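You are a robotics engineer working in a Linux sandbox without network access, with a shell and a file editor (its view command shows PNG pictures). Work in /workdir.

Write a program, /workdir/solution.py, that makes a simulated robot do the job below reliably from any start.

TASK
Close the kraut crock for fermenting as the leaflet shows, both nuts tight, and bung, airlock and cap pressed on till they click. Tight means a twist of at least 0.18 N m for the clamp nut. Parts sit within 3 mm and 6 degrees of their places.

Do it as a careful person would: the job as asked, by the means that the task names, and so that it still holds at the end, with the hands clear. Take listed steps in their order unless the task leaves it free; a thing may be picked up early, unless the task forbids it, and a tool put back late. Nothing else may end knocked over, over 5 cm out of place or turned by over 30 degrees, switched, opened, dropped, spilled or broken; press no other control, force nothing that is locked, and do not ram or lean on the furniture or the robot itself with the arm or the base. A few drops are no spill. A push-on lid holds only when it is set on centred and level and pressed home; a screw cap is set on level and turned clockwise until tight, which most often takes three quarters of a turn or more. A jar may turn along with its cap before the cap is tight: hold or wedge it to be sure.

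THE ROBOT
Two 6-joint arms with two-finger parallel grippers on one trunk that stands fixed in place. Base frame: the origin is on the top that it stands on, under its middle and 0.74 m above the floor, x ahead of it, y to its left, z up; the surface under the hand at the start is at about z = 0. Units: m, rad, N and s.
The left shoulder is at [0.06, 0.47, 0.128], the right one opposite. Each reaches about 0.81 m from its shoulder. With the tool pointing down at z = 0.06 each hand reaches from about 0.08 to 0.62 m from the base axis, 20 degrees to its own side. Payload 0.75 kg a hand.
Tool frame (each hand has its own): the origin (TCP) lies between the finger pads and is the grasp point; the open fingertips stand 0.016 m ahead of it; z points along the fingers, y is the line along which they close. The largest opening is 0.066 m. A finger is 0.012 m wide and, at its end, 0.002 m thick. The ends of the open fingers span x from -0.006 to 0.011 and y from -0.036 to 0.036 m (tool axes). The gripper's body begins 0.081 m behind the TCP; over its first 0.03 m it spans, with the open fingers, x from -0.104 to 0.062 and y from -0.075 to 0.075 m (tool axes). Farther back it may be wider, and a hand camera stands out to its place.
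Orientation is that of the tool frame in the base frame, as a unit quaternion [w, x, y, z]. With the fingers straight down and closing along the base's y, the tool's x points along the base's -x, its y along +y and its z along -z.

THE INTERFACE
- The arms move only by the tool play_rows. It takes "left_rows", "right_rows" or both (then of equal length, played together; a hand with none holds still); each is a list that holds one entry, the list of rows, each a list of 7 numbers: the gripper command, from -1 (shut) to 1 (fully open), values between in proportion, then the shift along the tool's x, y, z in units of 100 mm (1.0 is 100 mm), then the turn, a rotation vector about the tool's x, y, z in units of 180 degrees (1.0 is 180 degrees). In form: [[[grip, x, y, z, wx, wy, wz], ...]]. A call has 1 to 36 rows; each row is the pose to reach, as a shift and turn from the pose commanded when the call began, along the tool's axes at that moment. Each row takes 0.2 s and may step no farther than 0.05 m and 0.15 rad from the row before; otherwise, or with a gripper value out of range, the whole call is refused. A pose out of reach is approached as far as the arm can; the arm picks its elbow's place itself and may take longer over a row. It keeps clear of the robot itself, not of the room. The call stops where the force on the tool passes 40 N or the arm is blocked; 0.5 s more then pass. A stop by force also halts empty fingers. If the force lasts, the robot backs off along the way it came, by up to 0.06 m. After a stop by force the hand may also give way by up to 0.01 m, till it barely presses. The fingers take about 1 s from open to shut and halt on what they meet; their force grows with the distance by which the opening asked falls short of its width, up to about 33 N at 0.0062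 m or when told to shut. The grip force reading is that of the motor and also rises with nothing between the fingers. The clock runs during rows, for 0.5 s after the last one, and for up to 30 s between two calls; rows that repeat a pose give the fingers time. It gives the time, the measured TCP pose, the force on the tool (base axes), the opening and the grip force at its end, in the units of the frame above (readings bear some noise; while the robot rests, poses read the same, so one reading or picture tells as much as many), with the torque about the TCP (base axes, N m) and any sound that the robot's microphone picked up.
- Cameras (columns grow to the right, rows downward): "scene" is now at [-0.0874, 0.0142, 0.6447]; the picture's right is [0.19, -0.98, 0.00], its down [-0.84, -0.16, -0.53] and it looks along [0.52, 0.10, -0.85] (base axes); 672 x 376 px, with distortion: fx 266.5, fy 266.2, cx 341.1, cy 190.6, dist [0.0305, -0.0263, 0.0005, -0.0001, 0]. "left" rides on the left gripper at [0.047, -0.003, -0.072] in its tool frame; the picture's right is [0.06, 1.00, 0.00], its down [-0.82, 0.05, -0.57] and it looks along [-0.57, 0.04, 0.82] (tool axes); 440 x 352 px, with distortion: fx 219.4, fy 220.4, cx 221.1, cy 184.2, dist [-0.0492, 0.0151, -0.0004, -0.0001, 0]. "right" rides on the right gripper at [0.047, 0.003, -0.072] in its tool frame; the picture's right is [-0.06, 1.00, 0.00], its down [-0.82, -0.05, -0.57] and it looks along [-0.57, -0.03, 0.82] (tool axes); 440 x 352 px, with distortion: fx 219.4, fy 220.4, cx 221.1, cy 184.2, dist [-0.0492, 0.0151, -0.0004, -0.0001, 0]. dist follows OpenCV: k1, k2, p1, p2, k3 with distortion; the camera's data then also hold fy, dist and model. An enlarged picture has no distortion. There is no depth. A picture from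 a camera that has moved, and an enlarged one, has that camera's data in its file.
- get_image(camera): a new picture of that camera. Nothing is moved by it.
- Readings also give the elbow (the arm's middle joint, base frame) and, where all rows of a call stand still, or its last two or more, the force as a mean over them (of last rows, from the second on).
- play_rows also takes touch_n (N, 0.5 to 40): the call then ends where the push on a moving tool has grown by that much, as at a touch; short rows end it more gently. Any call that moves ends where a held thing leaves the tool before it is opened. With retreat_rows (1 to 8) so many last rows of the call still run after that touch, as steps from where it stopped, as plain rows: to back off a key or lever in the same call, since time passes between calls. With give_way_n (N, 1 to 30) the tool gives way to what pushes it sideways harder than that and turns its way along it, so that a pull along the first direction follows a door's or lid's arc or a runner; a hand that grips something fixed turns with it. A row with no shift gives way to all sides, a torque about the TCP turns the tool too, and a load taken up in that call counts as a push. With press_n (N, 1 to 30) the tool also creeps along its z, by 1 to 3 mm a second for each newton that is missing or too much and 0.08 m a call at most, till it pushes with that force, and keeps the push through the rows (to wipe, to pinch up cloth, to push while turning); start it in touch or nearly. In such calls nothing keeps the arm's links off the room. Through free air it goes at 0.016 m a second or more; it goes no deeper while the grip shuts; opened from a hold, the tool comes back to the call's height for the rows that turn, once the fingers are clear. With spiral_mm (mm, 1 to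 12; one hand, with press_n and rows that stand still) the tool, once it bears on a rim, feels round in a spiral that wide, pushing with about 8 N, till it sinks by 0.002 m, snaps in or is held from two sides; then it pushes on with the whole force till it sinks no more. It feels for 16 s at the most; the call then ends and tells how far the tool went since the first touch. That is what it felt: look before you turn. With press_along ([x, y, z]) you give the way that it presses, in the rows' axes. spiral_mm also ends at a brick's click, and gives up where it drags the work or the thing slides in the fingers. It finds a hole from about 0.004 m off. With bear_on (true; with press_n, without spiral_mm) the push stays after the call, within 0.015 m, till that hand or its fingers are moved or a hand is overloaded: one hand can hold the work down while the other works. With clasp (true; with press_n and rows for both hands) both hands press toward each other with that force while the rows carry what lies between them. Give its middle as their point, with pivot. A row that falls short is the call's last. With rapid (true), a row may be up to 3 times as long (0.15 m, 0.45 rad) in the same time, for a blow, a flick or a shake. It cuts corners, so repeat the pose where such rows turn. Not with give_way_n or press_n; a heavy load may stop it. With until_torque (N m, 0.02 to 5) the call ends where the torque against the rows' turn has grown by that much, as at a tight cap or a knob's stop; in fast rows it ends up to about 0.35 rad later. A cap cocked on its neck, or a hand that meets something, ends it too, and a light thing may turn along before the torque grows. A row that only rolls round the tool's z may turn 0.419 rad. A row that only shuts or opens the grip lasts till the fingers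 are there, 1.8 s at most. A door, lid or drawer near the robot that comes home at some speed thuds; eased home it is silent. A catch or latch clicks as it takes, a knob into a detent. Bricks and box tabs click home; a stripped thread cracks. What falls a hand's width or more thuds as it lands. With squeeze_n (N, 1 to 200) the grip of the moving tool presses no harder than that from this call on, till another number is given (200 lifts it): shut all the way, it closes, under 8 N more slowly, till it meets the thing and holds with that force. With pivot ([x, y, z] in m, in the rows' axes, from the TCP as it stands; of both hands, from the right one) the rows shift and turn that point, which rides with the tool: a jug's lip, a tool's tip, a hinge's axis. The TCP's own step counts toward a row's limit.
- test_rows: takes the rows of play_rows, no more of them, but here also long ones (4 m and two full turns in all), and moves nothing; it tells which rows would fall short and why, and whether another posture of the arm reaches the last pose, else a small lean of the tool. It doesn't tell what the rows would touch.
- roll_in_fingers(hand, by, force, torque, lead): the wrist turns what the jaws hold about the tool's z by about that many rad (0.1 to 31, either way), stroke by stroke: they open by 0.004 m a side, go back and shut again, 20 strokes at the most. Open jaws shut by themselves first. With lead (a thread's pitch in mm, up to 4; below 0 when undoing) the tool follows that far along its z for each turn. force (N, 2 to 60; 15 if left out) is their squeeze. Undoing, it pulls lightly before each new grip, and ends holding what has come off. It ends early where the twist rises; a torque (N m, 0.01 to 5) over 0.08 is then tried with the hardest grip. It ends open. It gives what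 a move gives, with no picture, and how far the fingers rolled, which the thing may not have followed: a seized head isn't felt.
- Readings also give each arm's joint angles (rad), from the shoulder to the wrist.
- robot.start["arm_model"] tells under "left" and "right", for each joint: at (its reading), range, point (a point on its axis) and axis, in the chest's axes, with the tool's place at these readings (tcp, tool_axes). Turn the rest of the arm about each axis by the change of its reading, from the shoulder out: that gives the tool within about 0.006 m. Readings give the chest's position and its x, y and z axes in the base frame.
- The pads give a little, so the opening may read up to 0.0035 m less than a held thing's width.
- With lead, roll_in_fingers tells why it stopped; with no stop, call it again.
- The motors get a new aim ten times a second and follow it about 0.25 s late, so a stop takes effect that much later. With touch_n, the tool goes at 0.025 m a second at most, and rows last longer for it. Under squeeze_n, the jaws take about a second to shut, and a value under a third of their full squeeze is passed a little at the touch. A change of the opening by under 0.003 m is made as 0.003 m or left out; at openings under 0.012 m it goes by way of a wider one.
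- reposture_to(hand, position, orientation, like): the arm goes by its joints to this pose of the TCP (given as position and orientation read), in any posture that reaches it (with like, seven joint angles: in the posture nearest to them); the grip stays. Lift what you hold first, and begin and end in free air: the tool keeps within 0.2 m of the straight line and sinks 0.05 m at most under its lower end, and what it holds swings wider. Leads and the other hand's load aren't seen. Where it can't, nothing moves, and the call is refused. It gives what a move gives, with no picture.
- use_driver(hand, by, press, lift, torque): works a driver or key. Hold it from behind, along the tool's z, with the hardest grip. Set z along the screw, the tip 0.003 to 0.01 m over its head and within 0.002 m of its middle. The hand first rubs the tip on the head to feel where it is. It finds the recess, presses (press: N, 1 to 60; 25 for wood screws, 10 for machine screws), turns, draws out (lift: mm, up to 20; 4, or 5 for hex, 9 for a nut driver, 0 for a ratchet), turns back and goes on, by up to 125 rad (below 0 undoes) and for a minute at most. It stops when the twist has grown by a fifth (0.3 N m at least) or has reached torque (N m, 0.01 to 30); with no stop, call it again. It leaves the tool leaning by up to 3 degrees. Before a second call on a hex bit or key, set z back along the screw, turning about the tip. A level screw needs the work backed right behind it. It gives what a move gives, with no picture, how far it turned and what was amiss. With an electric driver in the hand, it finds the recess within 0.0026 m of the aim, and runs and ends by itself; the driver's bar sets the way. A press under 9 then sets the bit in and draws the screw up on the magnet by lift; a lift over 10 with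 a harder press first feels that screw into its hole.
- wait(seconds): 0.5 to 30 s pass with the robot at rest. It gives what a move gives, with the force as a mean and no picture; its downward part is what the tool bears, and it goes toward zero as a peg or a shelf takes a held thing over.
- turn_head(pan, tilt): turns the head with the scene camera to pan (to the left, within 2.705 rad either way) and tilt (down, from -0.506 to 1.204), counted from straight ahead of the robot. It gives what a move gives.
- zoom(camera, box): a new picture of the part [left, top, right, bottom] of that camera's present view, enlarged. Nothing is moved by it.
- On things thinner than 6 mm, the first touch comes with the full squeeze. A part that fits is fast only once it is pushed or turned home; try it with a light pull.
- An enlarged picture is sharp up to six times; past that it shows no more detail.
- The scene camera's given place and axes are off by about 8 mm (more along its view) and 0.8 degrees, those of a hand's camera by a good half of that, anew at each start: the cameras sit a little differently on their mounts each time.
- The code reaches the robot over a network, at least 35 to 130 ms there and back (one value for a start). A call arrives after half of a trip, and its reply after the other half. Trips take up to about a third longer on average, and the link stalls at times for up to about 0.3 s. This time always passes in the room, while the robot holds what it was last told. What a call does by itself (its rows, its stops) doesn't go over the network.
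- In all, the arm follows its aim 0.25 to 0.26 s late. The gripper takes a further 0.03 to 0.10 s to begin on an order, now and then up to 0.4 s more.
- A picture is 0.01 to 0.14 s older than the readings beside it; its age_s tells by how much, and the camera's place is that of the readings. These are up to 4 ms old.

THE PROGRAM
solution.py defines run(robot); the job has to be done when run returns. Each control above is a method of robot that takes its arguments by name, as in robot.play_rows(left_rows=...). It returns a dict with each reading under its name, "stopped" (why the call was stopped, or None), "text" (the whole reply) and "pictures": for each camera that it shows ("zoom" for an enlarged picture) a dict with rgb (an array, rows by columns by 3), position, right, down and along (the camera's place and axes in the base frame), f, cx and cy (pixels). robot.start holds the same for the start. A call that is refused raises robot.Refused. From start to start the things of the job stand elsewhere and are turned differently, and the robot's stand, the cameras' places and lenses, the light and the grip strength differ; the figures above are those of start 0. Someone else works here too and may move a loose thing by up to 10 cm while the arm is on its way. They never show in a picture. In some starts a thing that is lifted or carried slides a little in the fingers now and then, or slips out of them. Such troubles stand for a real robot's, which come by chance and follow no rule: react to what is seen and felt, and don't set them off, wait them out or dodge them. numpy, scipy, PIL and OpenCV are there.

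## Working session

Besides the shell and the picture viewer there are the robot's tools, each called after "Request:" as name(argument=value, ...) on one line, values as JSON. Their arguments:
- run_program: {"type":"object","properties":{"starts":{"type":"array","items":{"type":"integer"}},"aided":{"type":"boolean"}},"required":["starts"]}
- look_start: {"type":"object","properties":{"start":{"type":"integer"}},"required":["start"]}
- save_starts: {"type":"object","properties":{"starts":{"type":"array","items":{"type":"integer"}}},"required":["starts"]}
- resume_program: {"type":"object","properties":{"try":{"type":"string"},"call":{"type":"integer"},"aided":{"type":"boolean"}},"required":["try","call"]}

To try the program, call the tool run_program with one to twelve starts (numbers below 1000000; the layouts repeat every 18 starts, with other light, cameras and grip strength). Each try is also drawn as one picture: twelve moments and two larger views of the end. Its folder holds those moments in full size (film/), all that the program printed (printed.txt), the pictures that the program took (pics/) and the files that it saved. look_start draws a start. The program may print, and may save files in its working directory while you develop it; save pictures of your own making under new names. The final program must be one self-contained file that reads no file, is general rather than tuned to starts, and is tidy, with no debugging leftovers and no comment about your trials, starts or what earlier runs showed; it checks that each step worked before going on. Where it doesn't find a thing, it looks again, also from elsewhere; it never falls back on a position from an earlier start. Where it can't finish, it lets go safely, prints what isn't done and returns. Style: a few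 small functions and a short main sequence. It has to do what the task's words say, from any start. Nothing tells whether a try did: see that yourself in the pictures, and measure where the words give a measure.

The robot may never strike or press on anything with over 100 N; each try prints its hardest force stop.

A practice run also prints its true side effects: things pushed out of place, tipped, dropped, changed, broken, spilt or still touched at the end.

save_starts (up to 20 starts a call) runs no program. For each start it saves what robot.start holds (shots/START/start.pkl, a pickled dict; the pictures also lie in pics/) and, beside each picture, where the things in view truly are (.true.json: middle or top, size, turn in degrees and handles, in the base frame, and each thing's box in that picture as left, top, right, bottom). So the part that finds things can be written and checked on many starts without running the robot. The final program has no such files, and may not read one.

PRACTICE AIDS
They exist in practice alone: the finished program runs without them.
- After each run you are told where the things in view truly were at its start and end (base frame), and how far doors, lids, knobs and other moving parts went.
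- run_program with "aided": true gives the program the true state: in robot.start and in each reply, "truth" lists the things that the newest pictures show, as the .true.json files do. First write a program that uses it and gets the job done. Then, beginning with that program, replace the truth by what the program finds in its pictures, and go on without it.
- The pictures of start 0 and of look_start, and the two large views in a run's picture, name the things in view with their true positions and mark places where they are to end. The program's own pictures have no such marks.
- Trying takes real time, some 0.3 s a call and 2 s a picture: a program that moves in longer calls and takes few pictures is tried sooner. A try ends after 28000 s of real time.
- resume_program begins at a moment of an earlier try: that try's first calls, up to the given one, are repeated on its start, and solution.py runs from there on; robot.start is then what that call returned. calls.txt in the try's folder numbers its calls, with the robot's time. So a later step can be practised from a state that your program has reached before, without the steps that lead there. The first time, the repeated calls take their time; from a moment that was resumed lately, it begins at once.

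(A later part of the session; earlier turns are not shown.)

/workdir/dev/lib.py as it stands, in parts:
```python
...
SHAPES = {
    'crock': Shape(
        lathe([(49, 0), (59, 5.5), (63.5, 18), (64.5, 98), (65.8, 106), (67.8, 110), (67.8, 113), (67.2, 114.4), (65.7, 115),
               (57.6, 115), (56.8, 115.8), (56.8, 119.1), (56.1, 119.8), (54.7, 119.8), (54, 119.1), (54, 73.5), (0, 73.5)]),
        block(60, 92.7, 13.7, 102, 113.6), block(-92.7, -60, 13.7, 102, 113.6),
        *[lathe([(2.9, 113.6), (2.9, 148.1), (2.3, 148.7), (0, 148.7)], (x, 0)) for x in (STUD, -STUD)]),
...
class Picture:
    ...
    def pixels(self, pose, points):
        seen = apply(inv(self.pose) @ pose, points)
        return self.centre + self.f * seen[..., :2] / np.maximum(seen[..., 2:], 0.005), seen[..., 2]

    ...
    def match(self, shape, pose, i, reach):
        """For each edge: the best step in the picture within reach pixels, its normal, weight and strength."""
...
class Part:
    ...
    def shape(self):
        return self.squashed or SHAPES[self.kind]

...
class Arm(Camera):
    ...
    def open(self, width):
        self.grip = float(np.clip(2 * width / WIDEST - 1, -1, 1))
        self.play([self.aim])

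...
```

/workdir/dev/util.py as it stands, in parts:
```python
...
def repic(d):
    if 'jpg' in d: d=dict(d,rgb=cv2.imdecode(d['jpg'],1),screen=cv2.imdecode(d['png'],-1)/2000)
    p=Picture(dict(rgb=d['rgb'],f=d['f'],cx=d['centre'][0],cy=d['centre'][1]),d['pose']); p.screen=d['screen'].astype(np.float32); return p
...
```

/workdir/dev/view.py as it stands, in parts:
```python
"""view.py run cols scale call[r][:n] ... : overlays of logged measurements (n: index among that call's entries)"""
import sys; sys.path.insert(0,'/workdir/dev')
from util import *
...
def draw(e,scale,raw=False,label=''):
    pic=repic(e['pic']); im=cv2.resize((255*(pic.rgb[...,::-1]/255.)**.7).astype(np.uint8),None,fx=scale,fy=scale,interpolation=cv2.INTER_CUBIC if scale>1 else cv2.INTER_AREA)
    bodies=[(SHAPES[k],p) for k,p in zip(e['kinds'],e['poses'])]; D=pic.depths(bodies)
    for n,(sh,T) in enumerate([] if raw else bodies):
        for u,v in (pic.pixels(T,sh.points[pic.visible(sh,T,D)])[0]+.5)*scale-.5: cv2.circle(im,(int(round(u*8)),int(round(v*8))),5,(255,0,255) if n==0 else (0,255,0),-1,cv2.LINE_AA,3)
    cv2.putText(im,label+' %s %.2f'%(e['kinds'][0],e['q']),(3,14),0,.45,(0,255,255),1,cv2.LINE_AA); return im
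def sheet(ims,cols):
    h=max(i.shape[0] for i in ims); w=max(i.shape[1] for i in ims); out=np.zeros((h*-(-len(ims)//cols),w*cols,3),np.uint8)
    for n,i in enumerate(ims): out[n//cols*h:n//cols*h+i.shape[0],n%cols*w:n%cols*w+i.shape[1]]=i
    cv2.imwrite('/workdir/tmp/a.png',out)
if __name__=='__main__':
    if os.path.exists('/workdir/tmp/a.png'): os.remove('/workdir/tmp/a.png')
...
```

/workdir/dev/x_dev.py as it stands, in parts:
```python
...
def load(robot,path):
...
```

Request:
run_program(starts=[1,2,3,4,5,6,8,9,13,14,16,17], aided=true)

```text
start 1: the program ran to its end; ended at 2568 s after 1412 calls; force stops 2, the hardest at 40 N; side effects: none; picture: runs/030_start1/film.png
truly, at the start (base frame, m): kraut crock middle [0.461, 0.095, 0.075], turned 88.0 degrees; pressing grid middle [0.232, 0.26, 0.019], turned 97.0 degrees; weight stone middle [0.35, 0.167, 0.016], turned -88.0 degrees; weight stone middle [0.422, 0.331, 0.016], turned 18.0 degrees; rubber seal middle [0.333, 0.573, 0.004], turned -20.0 degrees; crock lid middle [0.472, -0.156, 0.013], turned 90.0 degrees; airlock bell middle [0.345, -0.22, 0.015], turned -108.0 degrees; clamp nut middle [0.568, 0.203, 0.008], turned -91.0 degrees; clamp nut middle [0.153, 0.05, 0.008], turned 45.0 degrees; rubber bung middle [0.245, 0.108, 0.012], turned 124.0 degrees; airlock cup middle [0.308, -0.149, 0.017], turned 40.0 degrees; dust cap middle [0.187, -0.159, 0.006], turned 2.0 degrees; airlock holder middle [0.285, -0.02, 0.012], turned -90.0 degrees
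truly, at the end (base frame, m): kraut crock middle [0.445, 0.106, 0.075], turned 81.0 degrees; pressing grid middle [0.446, 0.108, 0.094], turned -100.0 degrees; weight stone middle [0.418, 0.111, 0.094], turned 82.0 degrees; weight stone middle [0.475, 0.099, 0.094], turned -97.0 degrees; rubber seal middle [0.445, 0.106, 0.119], turned -81.0 degrees; crock lid middle [0.444, 0.106, 0.137], turned -99.0 degrees; airlock bell middle [0.345, -0.22, 0.015], turned -108.0 degrees; clamp nut middle [0.433, 0.027, 0.142], turned -162.0 degrees; clamp nut middle [0.458, 0.185, 0.144], turned -67.0 degrees; rubber bung middle [0.245, 0.108, 0.012], turned 124.0 degrees; airlock cup middle [0.308, -0.149, 0.017], turned 40.0 degrees; dust cap middle [0.187, -0.159, 0.006], turned 2.0 degrees
EXC Trouble('gave up on the nut')

start 2: the program ran to its end; ended at 2320 s after 1299 calls; force stops 0; side effects: none; picture: runs/030_start2/film.png
truly, at the start (base frame, m): kraut crock middle [0.365, 0.05, 0.075], turned -90.0 degrees; pressing grid middle [0.107, 0.156, 0.019], turned 27.0 degrees; weight stone middle [0.409, 0.253, 0.016], turned -79.0 degrees; weight stone middle [0.306, 0.223, 0.016], turned -101.0 degrees; rubber seal middle [0.479, 0.481, 0.004], turned 24.0 degrees; crock lid middle [0.466, -0.273, 0.013], turned -108.0 degrees; airlock bell middle [0.188, -0.074, 0.015], turned 55.0 degrees; clamp nut middle [0.554, 0.221, 0.008], turned -30.0 degrees; clamp nut middle [0.476, 0.164, 0.008], turned 98.0 degrees; rubber bung middle [0.33, -0.249, 0.012], turned 12.0 degrees; airlock cup middle [0.527, -0.106, 0.017], turned 140.0 degrees; dust cap middle [0.282, -0.421, 0.006], turned 138.0 degrees; airlock holder middle [0.285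, -0.12, 0.012], turned -90.0 degrees; kraut crock leaflet middle [0.694, 0.05, 0.133], turned -90.0 degrees
truly, at the end (base frame, m): kraut crock middle [0.372, 0.048, 0.075], turned -85.0 degrees; pressing grid middle [0.372, 0.048, 0.094], turned 43.0 degrees; weight stone middle [0.343, 0.045, 0.094], turned 93.0 degrees; weight stone middle [0.401, 0.051, 0.094], turned -86.0 degrees; rubber seal middle [0.372, 0.048, 0.119], turned -31.0 degrees; crock lid middle [0.372, 0.048, 0.136], turned -85.0 degrees; airlock bell middle [0.373, 0.047, 0.183], turned 161.0 degrees; clamp nut middle [0.365, 0.128, 0.142], turned -92.0 degrees; clamp nut middle [0.379, -0.031, 0.142], turned 46.0 degrees; rubber bung middle [0.372, 0.048, 0.148], turned 151.0 degrees; airlock cup middle [0.372, 0.048, 0.173], turned -65.0 degrees; dust cap middle [0.372, 0.048, 0.2], turned -66.0 degrees; airlock holder middle [0.285, -0.12, 0.012], turned -90.0 degrees; kraut crock leaflet middle [0.694, 0.05, 0.133], turned -90.0 degrees

start 3: the program ran to its end; ended at 317 s after 229 calls; force stops 0; side effects: none; picture: runs/030_start3/film.png
truly, at the start (base frame, m): kraut crock middle [0.403, 0.069, 0.075], turned -97.0 degrees; pressing grid middle [0.195, 0.205, 0.019], turned 172.0 degrees; weight stone middle [0.527, 0.113, 0.016], turned 83.0 degrees; weight stone middle [0.228, 0.357, 0.016], turned 69.0 degrees; rubber seal middle [0.476, 0.409, 0.004], turned -87.0 degrees; crock lid middle [0.434, -0.217, 0.013], turned 85.0 degrees; airlock bell middle [0.154, -0.252, 0.015], turned -23.0 degrees; clamp nut middle [0.088, -0.082, 0.008], turned -64.0 degrees; clamp nut middle [0.244, -0.011, 0.008], turned -121.0 degrees; rubber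 bung middle [0.248, -0.343, 0.012], turned 110.0 degrees; airlock cup middle [0.157, -0.074, 0.017], turned -136.0 degrees; dust cap middle [0.249, -0.227, 0.006], turned -59.0 degrees; airlock holder middle [0.285, -0.12, 0.012], turned -90.0 degrees; kraut crock leaflet middle [0.681, 0.006, 0.133], turned -92.0 degrees
truly, at the end (base frame, m): kraut crock middle [0.403, 0.069, 0.075], turned -97.0 degrees; pressing grid middle [0.401, 0.069, 0.094], turned 173.0 degrees; weight stone middle [0.527, 0.113, 0.016], turned 83.0 degrees; weight stone middle [0.373, 0.072, 0.094], turned 83.0 degrees; rubber seal middle [0.476, 0.409, 0.004], turned -87.0 degrees; crock lid middle [0.434, -0.217, 0.013], turned 85.0 degrees; airlock bell middle [0.154, -0.252, 0.015], turned -23.0 degrees; clamp nut middle [0.088, -0.082, 0.008], turned -64.0 degrees; clamp nut middle [0.244, -0.011, 0.008], turned -121.0 degrees; rubber bung middle [0.248, -0.343, 0.012], turned 110.0 degrees; airlock cup middle [0.157, -0.074, 0.017], turned -136.0 degrees; dust cap middle [0.249, -0.227, 0.006], turned -59.0 degrees; airlock holder middle [0.285, -0.12, 0.012], turned -90.0 degrees
EXC Trouble('gave up on the stone')

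start 4: the program ran to its end; ended at 889 s after 584 calls; force stops 0; side effects: none; picture: runs/030_start4/film.png
truly, at the start (base frame, m): kraut crock middle [0.329, 0.05, 0.075], turned 158.0 degrees; pressing grid middle [0.234, 0.246, 0.019], turned 35.0 degrees; weight stone middle [0.454, 0.256, 0.016], turned 120.0 degrees; weight stone middle [0.502, 0.06, 0.016], turned -87.0 degrees; rubber seal middle [0.273, 0.46, 0.004], turned 23.0 degrees; crock lid middle [0.431, -0.269, 0.013], turned -85.0 degrees; airlock bell middle [0.505, -0.039, 0.015], turned -140.0 degrees; clamp nut middle [0.126, -0.105, 0.008], turned -167.0 degrees; clamp nut middle [0.139, -0.169, 0.008], turned -48.0 degrees; rubber bung middle [0.403, -0.085, 0.012], turned -113.0 degrees; airlock cup middle [0.23, -0.425, 0.017], turned 87.0 degrees; dust cap middle [0.198, -0.296, 0.006], turned -91.0 degrees; airlock holder middle [0.235, -0.17, 0.012], turned -90.0 degrees; kraut crock leaflet middle [0.644, 0.0, 0.133], turned -90.0 degrees
truly, at the end (base frame, m): kraut crock middle [0.329, 0.05, 0.075], turned 158.0 degrees; pressing grid middle [0.328, 0.051, 0.094], turned 22.0 degrees; weight stone middle [0.317, 0.024, 0.094], turned 158.0 degrees; weight stone middle [0.341, 0.078, 0.094], turned -23.0 degrees; rubber seal middle [0.33, 0.051, 0.119], turned -40.0 degrees; crock lid middle [0.431, -0.269, 0.013], turned -85.0 degrees; airlock bell middle [0.505, -0.039, 0.015], turned -140.0 degrees; clamp nut middle [0.126, -0.105, 0.008], turned -167.0 degrees; clamp nut middle [0.139, -0.169, 0.008], turned -48.0 degrees; rubber bung middle [0.403, -0.085, 0.012], turned -113.0 degrees; airlock cup middle [0.23, -0.425, 0.017], turned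 87.0 degrees; dust cap middle [0.198, -0.296, 0.006], turned -91.0 degrees; airlock holder middle [0.235, -0.17, 0.012], turned -90.0 degrees
EXC Trouble('gave up on the seal')

start 5: the program ran to its end; ended at 1699 s after 923 calls; force stops 19, the hardest at 87 N; side effects: kc nut is still touched; picture: runs/030_start5/film.png
truly, at the start (base frame, m): kraut crock middle [0.448, -0.029, 0.075], turned -152.0 degrees; pressing grid middle [0.196, 0.306, 0.019], turned -97.0 degrees; weight stone middle [0.247, 0.157, 0.016], turned 174.0 degrees; weight stone middle [0.511, 0.144, 0.016], turned -24.0 degrees; rubber seal middle [0.509, 0.304, 0.004], turned -89.0 degrees; crock lid middle [0.463, -0.34, 0.013], turned 81.0 degrees; airlock bell middle [0.23, -0.459, 0.015], turned -45.0 degrees; clamp nut middle [0.288, -0.129, 0.008], turned 90.0 degrees; clamp nut middle [0.274, -0.049, 0.008], turned -69.0 degrees; rubber bung middle [0.208, -0.235, 0.012], turned -151.0 degrees; airlock cup middle [0.363, -0.183, 0.017], turned 113.0 degrees; dust cap middle [0.142, -0.296, 0.006], turned 150.0 degrees; airlock holder middle [0.285, -0.22, 0.012], turned -90.0 degrees
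truly, at the end (base frame, m): kraut crock middle [0.522, 0.055, 0.079], turned -122.0 degrees; weight stone middle [0.525, 0.092, 0.074], turned -8.0 degrees; rubber seal middle [0.556, 0.078, 0.094], turned 147.0 degrees; crock lid middle [0.57, 0.087, 0.1], turned 58.0 degrees; airlock bell middle [0.23, -0.459, 0.015], turned -45.0 degrees; clamp nut middle [0.158, -0.322, 0.009], turned -64.0 degrees; rubber bung middle [0.057, -0.22, 0.015], turned -12.0 degrees; airlock cup middle [0.36, -0.184, 0.017], turned -157.0 degrees; dust cap middle [0.128, -0.294, 0.006], turned 140.0 degrees; airlock holder middle [0.281, -0.226, 0.012], turned -89.0 degrees
EXC Trouble('gave up on the nut')

start 6: the program ran to its end; ended at 1338 s after 788 calls; force stops 0; side effects: none; picture: runs/030_start6/film.png
truly, at the start (base frame, m): kraut crock middle [0.495, 0.113, 0.075], turned 90.0 degrees; pressing grid middle [0.251, 0.23, 0.019], turned -166.0 degrees; weight stone middle [0.383, 0.315, 0.016], turned -8.0 degrees; weight stone middle [0.365, 0.105, 0.016], turned -76.0 degrees; rubber seal middle [0.323, 0.478, 0.004], turned -128.0 degrees; crock lid middle [0.44, -0.115, 0.013], turned 74.0 degrees; airlock bell middle [0.241, -0.269, 0.015], turned 8.0 degrees; clamp nut middle [0.133, 0.329, 0.008], turned 30.0 degrees; clamp nut middle [0.241, 0.018, 0.008], turned 84.0 degrees; rubber bung middle [0.265, 0.114, 0.012], turned 125.0 degrees; airlock cup middle [0.154, -0.162, 0.017], turned -79.0 degrees; dust cap middle [0.371, -0.385, 0.006], turned -32.0 degrees; airlock holder middle [0.285, -0.12, 0.012], turned -90.0 degrees; kraut crock leaflet middle [0.692, 0.051, 0.133], turned -90.0 degrees
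truly, at the end (base frame, m): kraut crock middle [0.481, 0.109, 0.075], turned 78.0 degrees; pressing grid middle [0.481, 0.108, 0.094], turned -169.0 degrees; weight stone middle [0.509, 0.104, 0.094], turned -102.0 degrees; weight stone middle [0.453, 0.117, 0.094], turned 78.0 degrees; rubber seal middle [0.481, 0.109, 0.119], turned 161.0 degrees; crock lid middle [0.481, 0.11, 0.136], turned -102.0 degrees; airlock bell middle [0.241, -0.269, 0.015], turned 8.0 degrees; clamp nut middle [0.464, 0.031, 0.147], turned -56.0 degrees; clamp nut middle [0.499, 0.187, 0.144], turned -1.0 degrees; rubber bung middle [0.265, 0.114, 0.012], turned 125.0 degrees; airlock cup middle [0.154, -0.162, 0.017], turned -79.0 degrees; dust cap middle [0.371, -0.385, 0.006], turned -32.0 degrees; kraut crock leaflet middle [0.692, 0.051, 0.133], turned -90.0 degrees; airlock holder middle [0.285, -0.12, 0.012], turned -90.0 degrees
EXC Trouble('gave up on the nut')

start 8: the program ran to its end; ended at 1794 s after 1037 calls; force stops 0; side effects: kc lid is still touched; picture: runs/030_start8/film.png
truly, at the start (base frame, m): kraut crock middle [0.403, -0.073, 0.075], turned -89.0 degrees; pressing grid middle [0.241, 0.071, 0.019], turned -167.0 degrees; weight stone middle [0.432, 0.102, 0.016], turned -75.0 degrees; weight stone middle [0.189, 0.222, 0.016], turned -89.0 degrees; rubber seal middle [0.401, 0.317, 0.004], turned 159.0 degrees; crock lid middle [0.442, -0.393, 0.013], turned -21.0 degrees; airlock bell middle [0.112, -0.185, 0.015], turned -163.0 degrees; clamp nut middle [0.169, -0.279, 0.008], turned 76.0 degrees; clamp nut middle [0.091, -0.28, 0.008], turned -70.0 degrees; rubber bung middle [0.233, -0.149, 0.012], turned -122.0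 degrees; airlock cup middle [0.416, -0.221, 0.017], turned 17.0 degrees; dust cap middle [0.176, -0.391, 0.006], turned -115.0 degrees; airlock holder middle [0.235, -0.27, 0.012], turned -90.0 degrees; kraut crock leaflet middle [0.62, -0.038, 0.133], turned -92.0 degrees
truly, at the end (base frame, m): kraut crock middle [0.403, -0.073, 0.075], turned -89.0 degrees; pressing grid middle [0.403, -0.072, 0.094], turned 178.0 degrees; weight stone middle [0.373, -0.071, 0.094], turned 85.0 degrees; weight stone middle [0.433, -0.074, 0.094], turned -94.0 degrees; rubber seal middle [0.404, -0.073, 0.119], turned 83.0 degrees; crock lid middle [0.402, -0.074, 0.175], turned 84.0 degrees; airlock bell middle [0.112, -0.185, 0.015], turned -163.0 degrees; clamp nut middle [0.169, -0.279, 0.008], turned 76.0 degrees; clamp nut middle [0.091, -0.28, 0.008], turned -70.0 degrees; rubber bung middle [0.233, -0.149, 0.012], turned -122.0 degrees; airlock cup middle [0.416, -0.221, 0.017], turned 17.0 degrees; dust cap middle [0.176, -0.391, 0.006], turned -115.0 degrees; kraut crock leaflet middle [0.62, -0.038, 0.133], turned -92.0 degrees; airlock holder middle [0.235, -0.27, 0.012], turned -90.0 degrees
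EXC Trouble('gave up on the lid')

start 9: the program ran to its end; ended at 1661 s after 915 calls; force stops 0; side effects: none; picture: runs/030_start9/film.png
truly, at the start (base frame, m): kraut crock middle [0.377, 0.075, 0.075], turned -95.0 degrees; pressing grid middle [0.143, 0.203, 0.019], turned -21.0 degrees; weight stone middle [0.524, 0.157, 0.016], turned 152.0 degrees; weight stone middle [0.516, 0.273, 0.016], turned 169.0 degrees; rubber seal middle [0.478, 0.458, 0.004], turned 78.0 degrees; crock lid middle [0.474, -0.182, 0.013], turned 101.0 degrees; airlock bell middle [0.306, -0.235, 0.015], turned 72.0 degrees; clamp nut middle [0.411, 0.229, 0.008], turned -89.0 degrees; clamp nut middle [0.211, -0.04, 0.008], turned -169.0 degrees; rubber bung middle [0.521, 0.031, 0.012], turned 47.0 degrees; airlock cup middle [0.162, -0.336, 0.017], turned -154.0 degrees; dust cap middle [0.168, -0.162, 0.006], turned -66.0 degrees; airlock holder middle [0.285, -0.12, 0.012], turned -90.0 degrees; kraut crock leaflet middle [0.694, 0.05, 0.133], turned -90.0 degrees
truly, at the end (base frame, m): kraut crock middle [0.379, 0.062, 0.075], turned -105.0 degrees; weight stone middle [0.408, 0.054, 0.094], turned -105.0 degrees; weight stone middle [0.35, 0.067, 0.094], turned 75.0 degrees; rubber seal middle [0.379, 0.061, 0.119], turned 14.0 degrees; crock lid middle [0.38, 0.061, 0.136], turned -105.0 degrees; airlock bell middle [0.306, -0.235, 0.015], turned 72.0 degrees; clamp nut middle [0.4, 0.139, 0.142], turned 163.0 degrees; clamp nut middle [0.359, -0.016, 0.142], turned 38.0 degrees; airlock cup middle [0.162, -0.336, 0.017], turned -154.0 degrees; dust cap middle [0.168, -0.162, 0.006], turned -66.0 degrees; airlock holder middle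 [0.285, -0.12, 0.012], turned -90.0 degrees
EXC Trouble('gave up on the bung')

start 13: the program ran to its end; ended at 945 s after 583 calls; force stops 0; side effects: none; picture: runs/030_start13/film.png
truly, at the start (base frame, m): kraut crock middle [0.398, 0.043, 0.075], turned -90.0 degrees; pressing grid middle [0.193, 0.149, 0.019], turned -138.0 degrees; weight stone middle [0.484, 0.233, 0.016], turned 121.0 degrees; weight stone middle [0.456, 0.367, 0.016], turned 156.0 degrees; rubber seal middle [0.268, 0.396, 0.004], turned -8.0 degrees; crock lid middle [0.446, -0.178, 0.013], turned 86.0 degrees; airlock bell middle [0.29, -0.281, 0.015], turned 18.0 degrees; clamp nut middle [0.095, -0.01, 0.008], turned -75.0 degrees; airlock cup middle [0.153, -0.155, 0.017], turned 8.0 degrees; dust cap middle [0.208, -0.325, 0.006], turned 140.0 degrees; airlock holder middle [0.285, -0.12, 0.012], turned -90.0 degrees; kraut crock leaflet middle [0.693, 0.006, 0.133], turned -91.0 degrees
truly, at the end (base frame, m): kraut crock middle [0.397, 0.044, 0.075], turned -89.0 degrees; weight stone middle [0.369, 0.043, 0.094], turned 91.0 degrees; weight stone middle [0.427, 0.043, 0.094], turned -89.0 degrees; rubber seal middle [0.398, 0.043, 0.119], turned -49.0 degrees; crock lid middle [0.398, 0.043, 0.136], turned 91.0 degrees; airlock bell middle [0.29, -0.281, 0.015], turned 18.0 degrees; clamp nut middle [0.396, 0.124, 0.144], turned -172.0 degrees; airlock cup middle [0.153, -0.155, 0.017], turned 8.0 degrees; dust cap middle [0.208, -0.325, 0.006], turned 140.0 degrees; airlock holder middle [0.285, -0.12, 0.012], turned -90.0 degrees
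EXC Trouble('gave up on the nut')

start 14: the program ran to its end; ended at 921 s after 617 calls; force stops 0; side effects: none; picture: runs/030_start14/film.png
truly, at the start (base frame, m): kraut crock middle [0.37, -0.04, 0.075], turned 20.0 degrees; pressing grid middle [0.092, 0.17, 0.019], turned -104.0 degrees; weight stone middle [0.289, 0.126, 0.016], turned -59.0 degrees; weight stone middle [0.432, 0.128, 0.016], turned -97.0 degrees; rubber seal middle [0.228, 0.386, 0.004], turned 71.0 degrees; crock lid middle [0.343, -0.31, 0.013], turned -108.0 degrees; airlock bell middle [-0.003, -0.298, 0.015], turned -44.0 degrees; clamp nut middle [0.202, 0.051, 0.008], turned -102.0 degrees; clamp nut middle [0.026, -0.248, 0.008], turned -35.0 degrees; rubber bung middle [0.16, -0.005, 0.012], turned 58.0 degrees; airlock cup middle [0.106, -0.19, 0.017], turned 179.0 degrees; dust cap middle [0.112, -0.325, 0.006], turned 119.0 degrees; airlock holder middle [0.185, -0.17, 0.012], turned -90.0 degrees; kraut crock leaflet middle [0.597, -0.018, 0.133], turned -90.0 degrees
truly, at the end (base frame, m): kraut crock middle [0.37, -0.04, 0.075], turned 20.0 degrees; pressing grid middle [0.371, -0.04, 0.094], turned -2.0 degrees; weight stone middle [0.382, -0.068, 0.094], turned -160.0 degrees; weight stone middle [0.36, -0.012, 0.094], turned 21.0 degrees; rubber seal middle [0.369, -0.043, 0.122], turned 63.0 degrees; crock lid middle [0.343, -0.31, 0.013], turned -108.0 degrees; airlock bell middle [-0.003, -0.298, 0.015], turned -44.0 degrees; clamp nut middle [0.202, 0.051, 0.008], turned -102.0 degrees; clamp nut middle [0.026, -0.248, 0.008], turned -35.0 degrees; rubber bung middle [0.16, -0.005, 0.012], turned 58.0 degrees; airlock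 cup middle [0.106, -0.19, 0.017], turned 179.0 degrees; dust cap middle [0.112, -0.325, 0.006], turned 119.0 degrees; airlock holder middle [0.185, -0.17, 0.012], turned -90.0 degrees
EXC Trouble('gave up on the seal')

start 16: the program ran to its end; ended at 932 s after 596 calls; force stops 1, the hardest at 40 N; side effects: none; picture: runs/030_start16/film.png
truly, at the start (base frame, m): kraut crock middle [0.379, -0.094, 0.075], turned -97.0 degrees; pressing grid middle [0.02, 0.155, 0.019], turned 22.0 degrees; weight stone middle [0.297, 0.088, 0.016], turned 149.0 degrees; weight stone middle [0.403, 0.272, 0.016], turned 161.0 degrees; rubber seal middle [0.207, 0.346, 0.004], turned 128.0 degrees; crock lid middle [0.308, -0.35, 0.013], turned -84.0 degrees; airlock bell middle [0.027, -0.227, 0.015], turned 44.0 degrees; clamp nut middle [0.389, 0.114, 0.008], turned -89.0 degrees; clamp nut middle [0.137, -0.105, 0.008], turned 127.0 degrees; rubber bung middle [0.135, -0.254, 0.012], turned 107.0 degrees; airlock cup middle [0.148, 0.004, 0.017], turned 100.0 degrees; dust cap middle [0.179, -0.395, 0.006], turned 153.0 degrees; kraut crock leaflet middle [0.59, -0.023, 0.133], turned -91.0 degrees; airlock holder middle [0.185, -0.22, 0.012], turned -90.0 degrees
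truly, at the end (base frame, m): kraut crock middle [0.379, -0.094, 0.075], turned -97.0 degrees; pressing grid middle [0.38, -0.093, 0.094], turned 5.0 degrees; weight stone middle [0.409, -0.096, 0.094], turned -98.0 degrees; weight stone middle [0.349, -0.09, 0.094], turned 83.0 degrees; rubber seal middle [0.203, 0.335, 0.004], turned 128.0 degrees; crock lid middle [0.308, -0.35, 0.013], turned -84.0 degrees; airlock bell middle [0.027, -0.227, 0.015], turned 44.0 degrees; clamp nut middle [0.389, 0.114, 0.008], turned -89.0 degrees; clamp nut middle [0.137, -0.105, 0.008], turned 127.0 degrees; rubber bung middle [0.135, -0.254, 0.012], turned 107.0 degrees; airlock cup middle [0.148, 0.004, 0.017], turned 100.0 degrees; dust cap middle [0.179, -0.395, 0.006], turned 153.0 degrees; airlock holder middle [0.185, -0.22, 0.012], turned -90.0 degrees
EXC Trouble('gave up on the seal')

start 17: the program ran to its end; ended at 1338 s after 810 calls; force stops 1, the hardest at 45 N; side effects: kc seal is still touched; kc seal does not stay where it was left; picture: runs/030_start17/film.png
truly, at the start (base frame, m): kraut crock middle [0.316, 0.018, 0.075], turned -88.0 degrees; pressing grid middle [0.16, 0.068, 0.019], turned 104.0 degrees; weight stone middle [0.163, 0.331, 0.016], turned 140.0 degrees; weight stone middle [0.469, 0.154, 0.016], turned 51.0 degrees; rubber seal middle [0.441, 0.334, 0.004], turned -132.0 degrees; crock lid middle [0.412, -0.282, 0.013], turned 169.0 degrees; airlock bell middle [0.489, -0.041, 0.015], turned 92.0 degrees; clamp nut middle [0.158, -0.109, 0.008], turned 108.0 degrees; clamp nut middle [0.25, -0.273, 0.008], turned 26.0 degrees; rubber bung middle [0.375, -0.135, 0.012], turned 33.0 degrees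; airlock cup middle [0.139, -0.367, 0.017], turned 3.0 degrees; dust cap middle [0.403, -0.428, 0.006], turned -130.0 degrees; airlock holder middle [0.235, -0.17, 0.012], turned -90.0 degrees; kraut crock leaflet middle [0.639, -0.043, 0.133], turned -90.0 degrees
truly, at the end (base frame, m): kraut crock middle [0.316, 0.018, 0.075], turned -88.0 degrees; pressing grid middle [0.314, 0.017, 0.094], turned -154.0 degrees; weight stone middle [0.344, 0.017, 0.094], turned -87.0 degrees; weight stone middle [0.284, 0.018, 0.094], turned 93.0 degrees; rubber seal middle [0.316, 0.015, 0.132], turned 78.0 degrees; crock lid middle [0.412, -0.282, 0.013], turned 169.0 degrees; clamp nut middle [0.158, -0.109, 0.008], turned 108.0 degrees; clamp nut middle [0.25, -0.273, 0.008], turned 26.0 degrees; rubber bung middle [0.375, -0.135, 0.012], turned 33.0 degrees; airlock cup middle [0.139, -0.367, 0.017], turned 3.0 degrees; dust cap middle [0.403, -0.428, 0.006], turned -130.0 degrees; airlock holder middle [0.235, -0.17, 0.012], turned -90.0 degrees; kraut crock leaflet middle [0.639, -0.043, 0.133], turned -90.0 degrees
EXC Trouble('gave up on the seal')
```

```bash
cd /workdir; cat > dev/sum.sh <<'E'
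#!/bin/bash
# sum.sh run starts... : troubles only
r=$1; shift
for s in "$@"; do echo "=== $s"; grep -E 'PRINT|STOP|EXC|SOUND|saved|TEST' runs/${r}_start$s/notes.txt | grep -v 'torque grew' | sed -E 's/ [0-9]+ s cpu [0-9]+//; s/== saved /+/; s/stopped in row [0-9]+ //; s/\(the readings.*//; s/PRINT //; s/SOUND heard: //' | cut -c1-95 | tr '\n' ' '; echo; done
E
chmod +x dev/sum.sh; dev/sum.sh 030 1 2 3 4 5 6 8 9 13 14 16 17; tail -1 runs/030_start2/notes.txt
```

```text
=== 1
[69] +ready [119] +grid [177] stone: the stone is not seen at the crock [230] stone: the stone is not seen at the crock [282] stone: the stone is not seen at the crock [337] stone: the stone is not seen at the crock [402] +stone1 [455] +stone2 [498] +seal [564] +lid [701] +run1 [1160] +tight2 [1175] nut: the nut is not on its stud [1195] STOP (left hand): the force on the tool passed its limit at 40 N  [1195] nut: could not lift the nut [1197] STOP (left hand): the force on the tool passed its limit at 40 N  [1199] STOP (left hand): the held thing left the tool [1199] nut: the arm was stopped on its way: (left hand): the held thing left the tool; the comm [1274] nut: the nut is not to be found [1343] nut: the nut is not to be found [1412] nut: the nut is not to be found [1412] EXC (Trouble('gave up on the nut'), ['attempt']) [1412] +exc 
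=== 2
[66] +ready [114] +grid [181] +stone1 [230] stone: the stone does not sit right [253] stone: the stone cannot be set down as it is held [326] +stone2 [367] +seal [411] +lid [529] +run1 [717] +tight2 [780] +tight1 [819] +again2 [843] bung: the bung is not seen at the crock [898] bung: the bung is not seen at the crock [962] bung: the bung is not seen at the crock [1023] bung: the bung is not seen at the crock [1098] snap [1103] +bung [1169] snap [1175] +cup [1220] +bell [1292] snap, pop [1293] snap [1299] +cap 
=== 3
[62] +ready [72] grid: the grid is not where it was [131] +grid [189] +stone1 [199] stone: no way to grip the stone where it is or where it goes [205] stone: no way to grip the stone where it is or where it goes [211] stone: no way to grip the stone where it is or where it goes [217] stone: no way to grip the stone where it is or where it goes [223] stone: no way to grip the stone where it is or where it goes [229] stone: no way to grip the stone where it is or where it goes [229] EXC (Trouble('gave up on the stone'), ['attempt']) [229] +exc 
=== 4
[62] +ready [117] +grid [168] +stone1 [248] +stone2 [291] seal: the seal does not sit right [310] seal: missed the seal [383] seal: the seal is not to be found [450] seal: the seal is not to be found [517] seal: the seal is not to be found [584] seal: the seal is not to be found [584] EXC (Trouble('gave up on the seal'), ['attempt']) [584] +exc 
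=== 5
[62] +ready [136] +grid [237] +stone1 [322] +stone2 [396] +seal [444] +lid [471] nut: the nut is not seen at the crock [495] nut: the nut is not where it was [769] +run1 [809] STOP (right hand): the force on the tool passed its limit at 40 N  [812] STOP (right hand): the force on the tool passed its limit at 40 N  [881] STOP (right hand): the force on the tool passed its limit at 87 N  [883] STOP (right hand): the force on the tool passed its limit at 47 N  [885] STOP (right hand): the force on the tool passed its limit at 40 N  [886] STOP (right hand): the force on the tool passed its limit at 40 N  [888] STOP (right hand): the force on the tool passed its limit at 40 N  [890] STOP (right hand): the force on the tool passed its limit at 49 N  [892] STOP (right hand): the force on the tool passed its limit at 40 N  [894] STOP (right hand): the force on the tool passed its limit at 42 N  [896] nut: the crock is not where it was [899] STOP (right hand): the force on the tool passed its limit at 40 N  [902] STOP (right hand): the force on the tool passed its limit at 46 N  [902] nut: the arm was stopped on its way: (right hand): the force on the tool passed its limit [905] STOP (right hand): the force on the tool passed its limit at 40 N  [908] STOP (right hand): the force on the tool passed its limit at 40 N  [908] nut: the arm was stopped on its way: (right hand): the force on the tool passed its limit [911] STOP (right hand): the force on the tool passed its limit at 41 N  [914] STOP (right hand): the force on the tool passed its limit at 40 N  [914] nut: the arm was stopped on its way: (right hand): the force on the tool passed its limit [917] STOP (right hand): the force on the tool passed its limit at 47 N  [920] STOP (right hand): the force on the tool passed its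 limit at 40 N  [920] nut: the arm was stopped on its way: (right hand): the force on the tool passed its limit [923] STOP (right hand): the force on the tool passed its limit at 40 N  [923] nut: no clear way for the arm [923] EXC (Trouble('gave up on the nut'), ['attempt']) [923] +exc 
=== 6
[62] +ready [118] +grid [190] stone: the stone is not seen at the crock [261] +stone1 [316] +stone2 [374] +seal [450] +lid [580] +run1 [709] nut: the nut is not seen at the crock [725] nut: the nut is not seen at the crock [741] nut: the nut is not seen at the crock [757] nut: the nut is not seen at the crock [772] nut: the nut is not seen at the crock [788] nut: the nut is not seen at the crock [788] EXC (Trouble('gave up on the nut'), ['attempt']) [788] +exc 
=== 8
[62] +ready [110] +grid [192] stone: the stone does not sit right [217] stone: the stone is not seen at the crock [279] +stone1 [355] +stone2 [427] +seal [519] lid: the lid does not go in [620] lid: the lid does not go in [721] lid: the lid does not go in [834] lid: the lid does not go in [932] lid: the lid does not go in [1037] lid: the lid does not go in [1037] EXC (Trouble('gave up on the lid'), ['attempt']) [1037] +exc 
=== 9
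[79] +ready [131] +grid [175] +stone1 [193] stone: no clear way for the arm [270] +stone2 [308] +seal [376] +lid [503] +run1 [773] +tight2 [840] +tight1 [876] STOP (right hand): the held thing left the tool [881] +again2 [890] bung: no way to grip the bung where it is or where it goes [895] bung: no way to grip the bung where it is or where it goes [900] bung: no way to grip the bung where it is or where it goes [905] bung: no way to grip the bung where it is or where it goes [910] bung: no way to grip the bung where it is or where it goes [915] bung: no way to grip the bung where it is or where it goes [915] EXC (Trouble('gave up on the bung'), ['attempt']) [915] +exc 
=== 13
[66] +ready [111] +grid [166] +stone1 [221] stone: the stone does not sit right [271] +stone2 [332] +seal [410] +lid [549] +run1 [558] nut: no way to grip the nut where it is or where it goes [563] nut: no way to grip the nut where it is or where it goes [568] nut: no way to grip the nut where it is or where it goes [573] nut: no way to grip the nut where it is or where it goes [578] nut: no way to grip the nut where it is or where it goes [583] nut: no way to grip the nut where it is or where it goes [583] EXC (Trouble('gave up on the nut'), ['attempt']) [583] +exc 
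=== 14
[62] +ready [116] +grid [170] +stone1 [233] +stone2 [257] seal: the seal is not seen at the crock [259] STOP (left hand): the held thing left the tool [342] seal: the seal is not to be found [411] seal: the seal is not to be found [480] seal: the seal is not to be found [548] seal: the seal is not to be found [617] seal: the seal is not to be found [617] EXC (Trouble('gave up on the seal'), ['attempt']) [617] +exc 
=== 16
[62] +ready [139] +grid [219] stone: the stone is not seen at the crock [277] stone: the stone is not seen at the crock [350] stone: the stone is not seen at the crock [422] +stone1 [437] STOP (right hand): the force on the tool passed its limit at 40 N  [468] +stone2 [488] seal: missed the seal [510] seal: missed the seal [531] seal: missed the seal [554] seal: missed the seal [574] seal: missed the seal [596] seal: missed the seal [596] EXC (Trouble('gave up on the seal'), ['attempt']) [596] +exc 
=== 17
[62] +ready [112] +grid [126] stone: the stone is not where it was [169] stone: the stone is not seen at the crock [229] stone: the stone is not seen at the crock [318] +stone1 [398] stone: the stone does not sit right [449] stone: the stone does not sit right [519] +stone2 [544] seal: the seal is not seen at the crock [559] STOP (left hand): the force on the tool passed its limit at 45 N  [587] seal: the seal is not seen at the crock [650] seal: the crock is not where it was [725] seal: the seal is not seen at the crock [768] seal: the seal is not seen at the crock [810] seal: the seal is not seen at the crock [810] EXC (Trouble('gave up on the seal'), ['attempt']) [810] +exc 
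[1299] == saved cap 1275 s cpu 160
```

```bash
cd /workdir && awk -F'[][]' '$2>=140 && $2<=180' runs/030_start1/notes.txt | cut -c1-150; awk -F'[][]' '$2>=835 && $2<=900' runs/030_start2/notes.txt | cut -c1-150; cat > dev/v.py <<'E'
"""v.py cols scale run_start:call[r][:n] ..."""
import sys; sys.path.insert(0,'/workdir/dev')
from view import *
import functools
@functools.lru_cache(3)
def ent(r): return pickle.load(open(f'/workdir/runs/{r}/log.pkl','rb'))['log']
if __name__=='__main__':
  run=sys.argv[1]; cols,H=int(sys.argv[2]),float(sys.argv[3]); ims=[]
  for spec in sys.argv[4:]:
    s,c,raw,n=re.match(r'(\d+):(\d+)(r?):?(-?\d*)',spec).groups(); es=[e for e in ent(f'{run}_start{s}') if e['call']==int(c)]
    for e in ([es[int(n)]] if n else es):
        p=repic(e['pic']); im=draw(e,H/p.size[1],bool(raw),''); w=int(H*1.25)
        if im.shape[1]>w:
            u=int(p.pixels(e['poses'][0],SHAPES[e['kinds'][0]].middle)[0][0]*H/p.size[1]); x=int(np.clip(u-w//2,0,im.shape[1]-w)); im=im[:,x:x+w].copy()
        cv2.rectangle(im,(0,0),(200,18),(0,0,0),-1); cv2.putText(im,spec+' %s %.2f'%(e['kinds'][0],e['q']),(3,14),0,.45,(0,255,255),1,cv2.LINE_AA); ims.append(im)
  sheet(ims,cols)
E
python3 dev/v.py 030 4 352 1:177 2:843 6:709 17:544
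```

```text
[157] picked stone left cost 1.0 lean 0 w 14.7 [ 0.1 -0.2  1.  -0.3 -0.2  0.1]
[161]  sight stone l 0.74 0.7 [  0.3  29.1 148.8] true [  1.   29.1 148. ] 0 mis [ 0.6 55.1  1. ] trim [-0.3  0.3 -0.4]
[164]  sight stone l 0.77 0.7 [  0.5  28.3 143.9] true [  1.   29.1 143. ] 0 mis [ 1.5 50.2  0.4] trim [-0.3  0.2 -0.4]
[174]  sight stone l 0.79 0.74 [  1.   28.8 123.5] true [  1.   29.1 123. ] 1 mis [ 1.3 29.8  1.2] trim [-0.6  0.3 -0.8]
[177] PRINT stone: the stone is not seen at the crock
[838] picked bung right cost 1.2 lean 21 w 26.2 [-1.  -0.5  0.7 -0.2  0.8 60.6]
[843] PRINT bung: the bung is not seen at the crock
[878] picked bung left cost 0.5 lean 0 w 26.6 [ -2.8   0.7   0.5  10.1  -1.9 159.4]
[884]  sight bung l 0.83 0.79 [ -1.6  -2.  173.9] true [ -2.2  -1.8 175. ] 8 mis [ 2.3 24.8  0.5] trim [ 0.1 -0.7  0.3]
[887]  sight bung l 0.76 0.78 [ -1.3  -0.  168.5] true [ -2.    0.2 170. ] 8 mis [ 1.  19.4  0.6] trim [ 0.1 -0.7  0.4]
[898] PRINT bung: the bung is not seen at the crock
```

View /workdir/tmp/a.png

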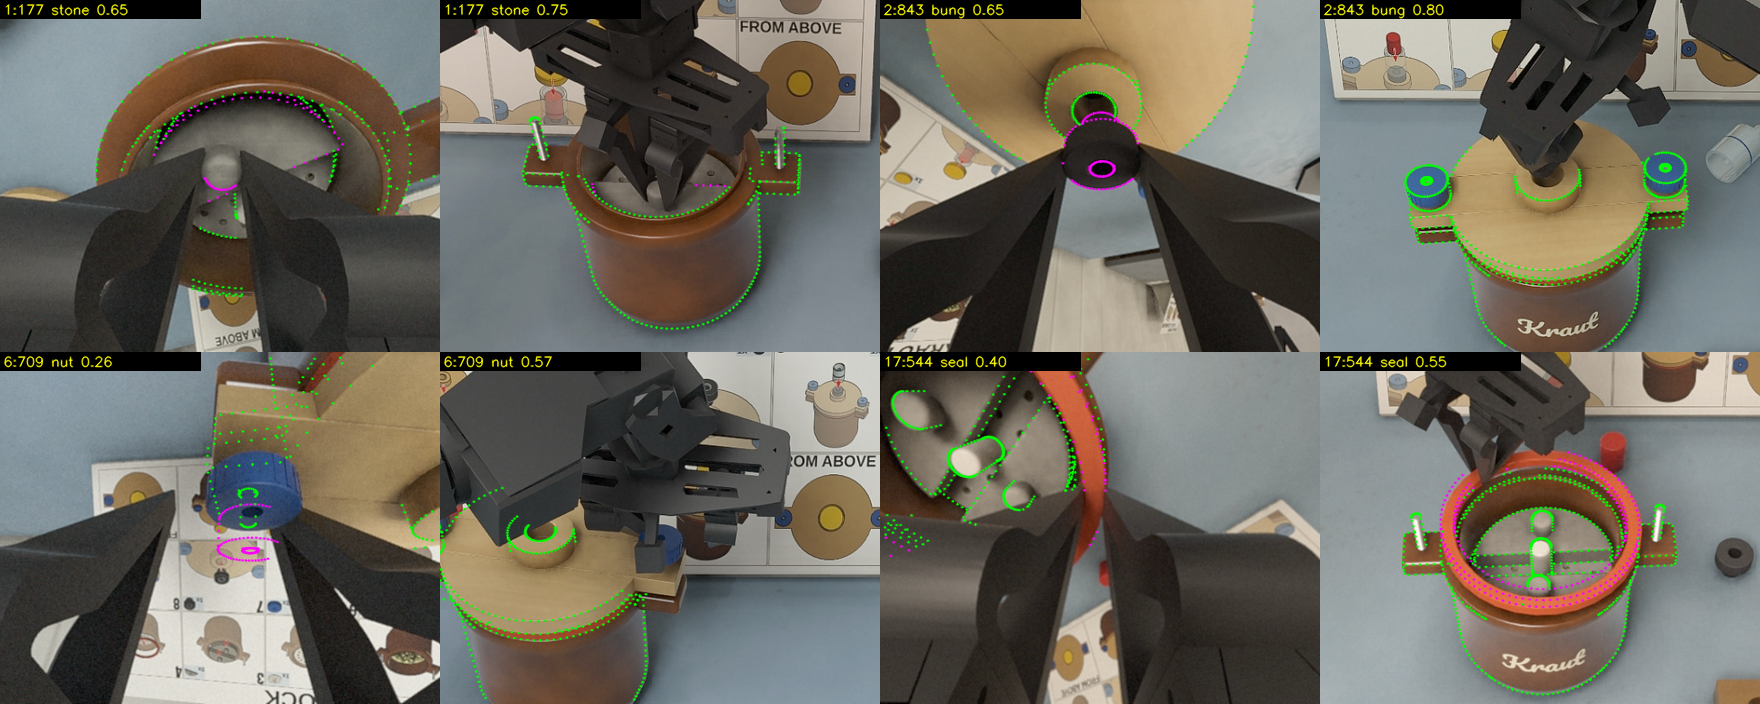

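```bash
cd /workdir && awk -F'[][]' '$2>=580 && $2<=730' runs/030_start6/notes.txt | grep -v 'STOP' | sed -E 's/ +/ /g; s/w 0.03 //' | cut -c1-150; echo; awk -F'[][]' '$2>=760 && $2<=900' runs/030_start5/notes.txt | sed -E 's/ +/ /g; s/w 0.03 //' | cut -c1-150 | head -32
```

```text
[580] == saved run1 636 s cpu 78
[600] picked nut left cost 2.7 lean 31 w 26.6 [ 0.7 0.8 -0.7 -0.5 -0.6 -0.2]
[605] sight nut l 0.72 0.83 [-84. 0.6 156.8] true [-84. -1. 157.] 2 mis [4. 9. 2.4] trim [ 0. -0.4 -0.3]
[610] sight nut l 0.67 0.85 [-79.7 -1. 163.9] true [-80. -2. 164.] 1 mis [ 1.1 16.1 0.4] trim [ 0.2 -0.2 -0.3]
[621] sight nut l 0.65 0.86 [-80.1 1.3 148.7] true [-80. 0.4 148. ] 0 mis [1.3 0.9 1. ] trim [-0.4 -0.3 -0.3]
[626] sight nut l 0.71 0.85 [-79.6 0.7 148.1] true [-80. 0.4 148. ] 0 mis [0.9 0.3 0.9] trim [-0.2 -0.3 -0.4]
[626] stroke left 9 30.0
[631] sight nut l 0.74 0.83 [-79.8 0.3 147.6] true [-80. 0.4 148. ] 0 mis [ 0.4 -0.2 1.3] trim [ 0.5 -0.7 -0.7]
[639] h 140.3 turn 80 dev [-0.1 -0.9 0.3] M [-0.11, -0.34, 0.18] lag6 -5 [([496, 32, 148], 81, 0)]
[643] sight nut l 0.65 0.8 [-79.5 0. 147.5] true [-80. -0.6 148. ] 0 mis [ 0.5 -0.3 0.8] trim [ 1. -0.3 -1.2]
[651] h 140.2 turn 80 dev [-0.3 0.3 0.3] M [-0.15, -0.23, 0.21] lag6 2 [([496, 32, 148], 0, 0)]
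[655] sight nut l 0.68 0.81 [-79.5 -0.2 147.4] true [-80. -0.6 148. ] 0 mis [ 0.5 -0.4 1.2] trim [ 1.5 -0.6 -1.4]
[663] h 140.1 turn 79 dev [-0.1 0.8 0. ] M [-0.13, -0.17, 0.16] lag6 4 [([496, 32, 148], -81, 0)]
[667] sight nut l 0.64 0.81 [-79.7 1.2 147.3] true [-80. -0.6 148. ] 0 mis [ 1.2 -0.5 1.1] trim [ 1.2 -0.6 -1.5]
[672] h 140.0 turn 80 dev [0. 0.4 0.2] M [-0.2, -0.27, 0.19] lag6 -1 [([496, 32, 148], -161, 0)]
[676] sight nut l 0.64 0.82 [-79.6 0.9 147.2] true [-80. -0.6 148. ] 0 mis [ 1. -0.6 0.2] trim [ 1.2 -0.7 -1.5]
[684] h 139.9 turn 80 dev [ 0.1 0.3 -0.2] M [-0.15, 0.0, 0.19] lag6 5 [([496, 32, 147], 120, 0)]
[688] sight nut l 0.66 0.81 [-79.7 1.5 147.2] true [-80. -0.6 147. ] 0 mis [ 1.5 -0.6 0.1] trim [ 1.1 -0.3 -1.4]
[693] h 140.0 turn 80 dev [0.1 0.1 0. ] M [-0.22, -0.28, 0.17] lag6 7 [([496, 32, 147], 39, 0)]
[697] sight nut l 0.67 0.81 [-79.6 1.6 147.1] true [-80. 0.8 147. ] 0 mis [ 1.6 -0.7 0.1] trim [ 1. -0.6 -1.5]
[705] h 139.8 turn 79 dev [-0.1 0.3 -0.1] M [-0.01, 0.01, 0.23] lag6 4 [([496, 32, 147], -42, 0)]
[709] PRINT nut: the nut is not seen at the crock
[720] stroke left 10 30.0
[725] PRINT nut: the nut is not seen at the crock

[762] sight nut l 0.61 0.8 [ 80.1 0.9 145.3] true [ 79.6 0.4 145. ] 0 mis [ 0.9 -2.5 1.3] trim [-0.7 0.3 0.1]
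[766] h 138.0 turn 70 dev [ 1.1 -0.6 0.4] M [0.16, 0.27, -0.08] lag6 4 [([529, 13, 144], 26, 0)]
[769] == saved run1 823 s cpu 87
[788] picked nut right cost 0.1 lean 1 w 26.8 [-0.4 0.5 -2. -0.4 0.4 0.3]
[793] sight nut r 0.74 0.71 [-78.2 0.6 167.1] true [-80.1 0.9 169. ] 1 mis [ 1.9 19.3 2.1] trim [ 0. 0.5 -0.1]
[796] sight nut r 0.76 0.74 [-78.9 -0.8 165.1] true [-81. -0.9 167. ] 1 mis [ 1.4 17.3 0.1] trim [ 0.3 0.7 -0.1]
[808] sight nut r 0.76 0.73 [-78.7 0.8 153.4] true [-80.5 0. 155. ] 1 mis [1.5 5.6 3.3] trim [-0.1 0.7 -0.1]
[809] STOP stopped in row 3 (right hand): the force on the tool passed its limit at 40 N (the readings are from after the
[811] sight nut r 0.75 0.74 [-77.2 0.9 147.5] true [-79.6 -0.4 150. ] 1 mis [ 2.9 -0.3 1.8] trim [-0.1 0.8 -0.1]
[812] STOP stopped in row 3 (right hand): the force on the tool passed its limit at 40 N (the readings are from after the
[816] sight nut r 0.75 0.75 [-79.9 -0.3 166. ] true [-82.3 -1.4 169. ] 2 mis [ 0.3 18.2 4.5] trim [ 0.1 0.5 -0.2]
[826] sight nut r 0.74 0.76 [-77.3 0.9 146.2] true [-79.6 -0.4 149. ] 3 mis [ 2.9 -1.6 1.5] trim [ 0.2 0.8 -0.3]
[829] sight nut r 0.82 0.8 [-76.9 1.1 159. ] true [-78.3 0.1 162. ] 1 mis [ 3.3 11.2 0.4] trim [-0.6 0.3 -0.2]
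[832] sight nut r 0.82 0.81 [-78.2 -1.3 160.5] true [-80.5 -2.2 163. ] 0 mis [ 2.2 12.7 2.6] trim [-0. 0.8 -0.3]
[842] sight nut r 0.81 0.8 [-81.4 -1.9 161.4] true [-82.7 -2.3 163. ] 0 mis [ 2.3 13.6 1.3] trim [-0.8 0.1 -0.4]
[852] sight nut r 0.75 0.77 [-88.4 -7. 165.2] true [-89.3 -6.9 166. ] 8 mis [10.9 17.4 8.2] trim [ 0.1 0.3 -0.2]
[862] sight nut r 0.87 0.8 [-244.9 -84.1 94.2] true [-246.8 -86.8 93. ] 4 mis [185.1 -53.6 5.5] trim [ 0.3 2.5 -0. ]
[865] sight nut r 0.95 0.8 [-312.2 -120.2 74.6] true [-315.2 -122.2 74. ] 6 mis [261.4 -73.2 9.6] trim [0.5 2.3 0. ]
[880] sight nut r 0.89 0.72 [-432.3 -185.1 33.9] true [-435.1 -187.7 33. ] 4 mis [ 397.9 -113.9 2.6] trim [0.8 2.1 0.1]
[881] STOP stopped in row 3 (right hand): the force on the tool passed its limit at 87 N (the readings are from after the
[883] STOP stopped in row 17 (right hand): the force on the tool passed its limit at 47 N (the readings are from after th
[885] STOP stopped in row 15 (right hand): the force on the tool passed its limit at 40 N (the readings are from after th
[886] STOP stopped in row 4 (right hand): the force on the tool passed its limit at 40 N (the readings are from after the
[888] STOP stopped in row 13 (right hand): the force on the tool passed its limit at 40 N (the readings are from after th
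[890] STOP stopped in row 16 (right hand): the force on the tool passed its limit at 49 N (the readings are from after th
[892] STOP stopped in row 16 (right hand): the force on the tool passed its limit at 40 N (the readings are from after th
[894] STOP stopped in row 16 (right hand): the force on the tool passed its limit at 42 N (the readings are from after th
[896] PRINT nut: the crock is not where it was
[899] STOP stopped in row 16 (right hand): the force on the tool passed its limit at 40 N (the readings are from after th
```

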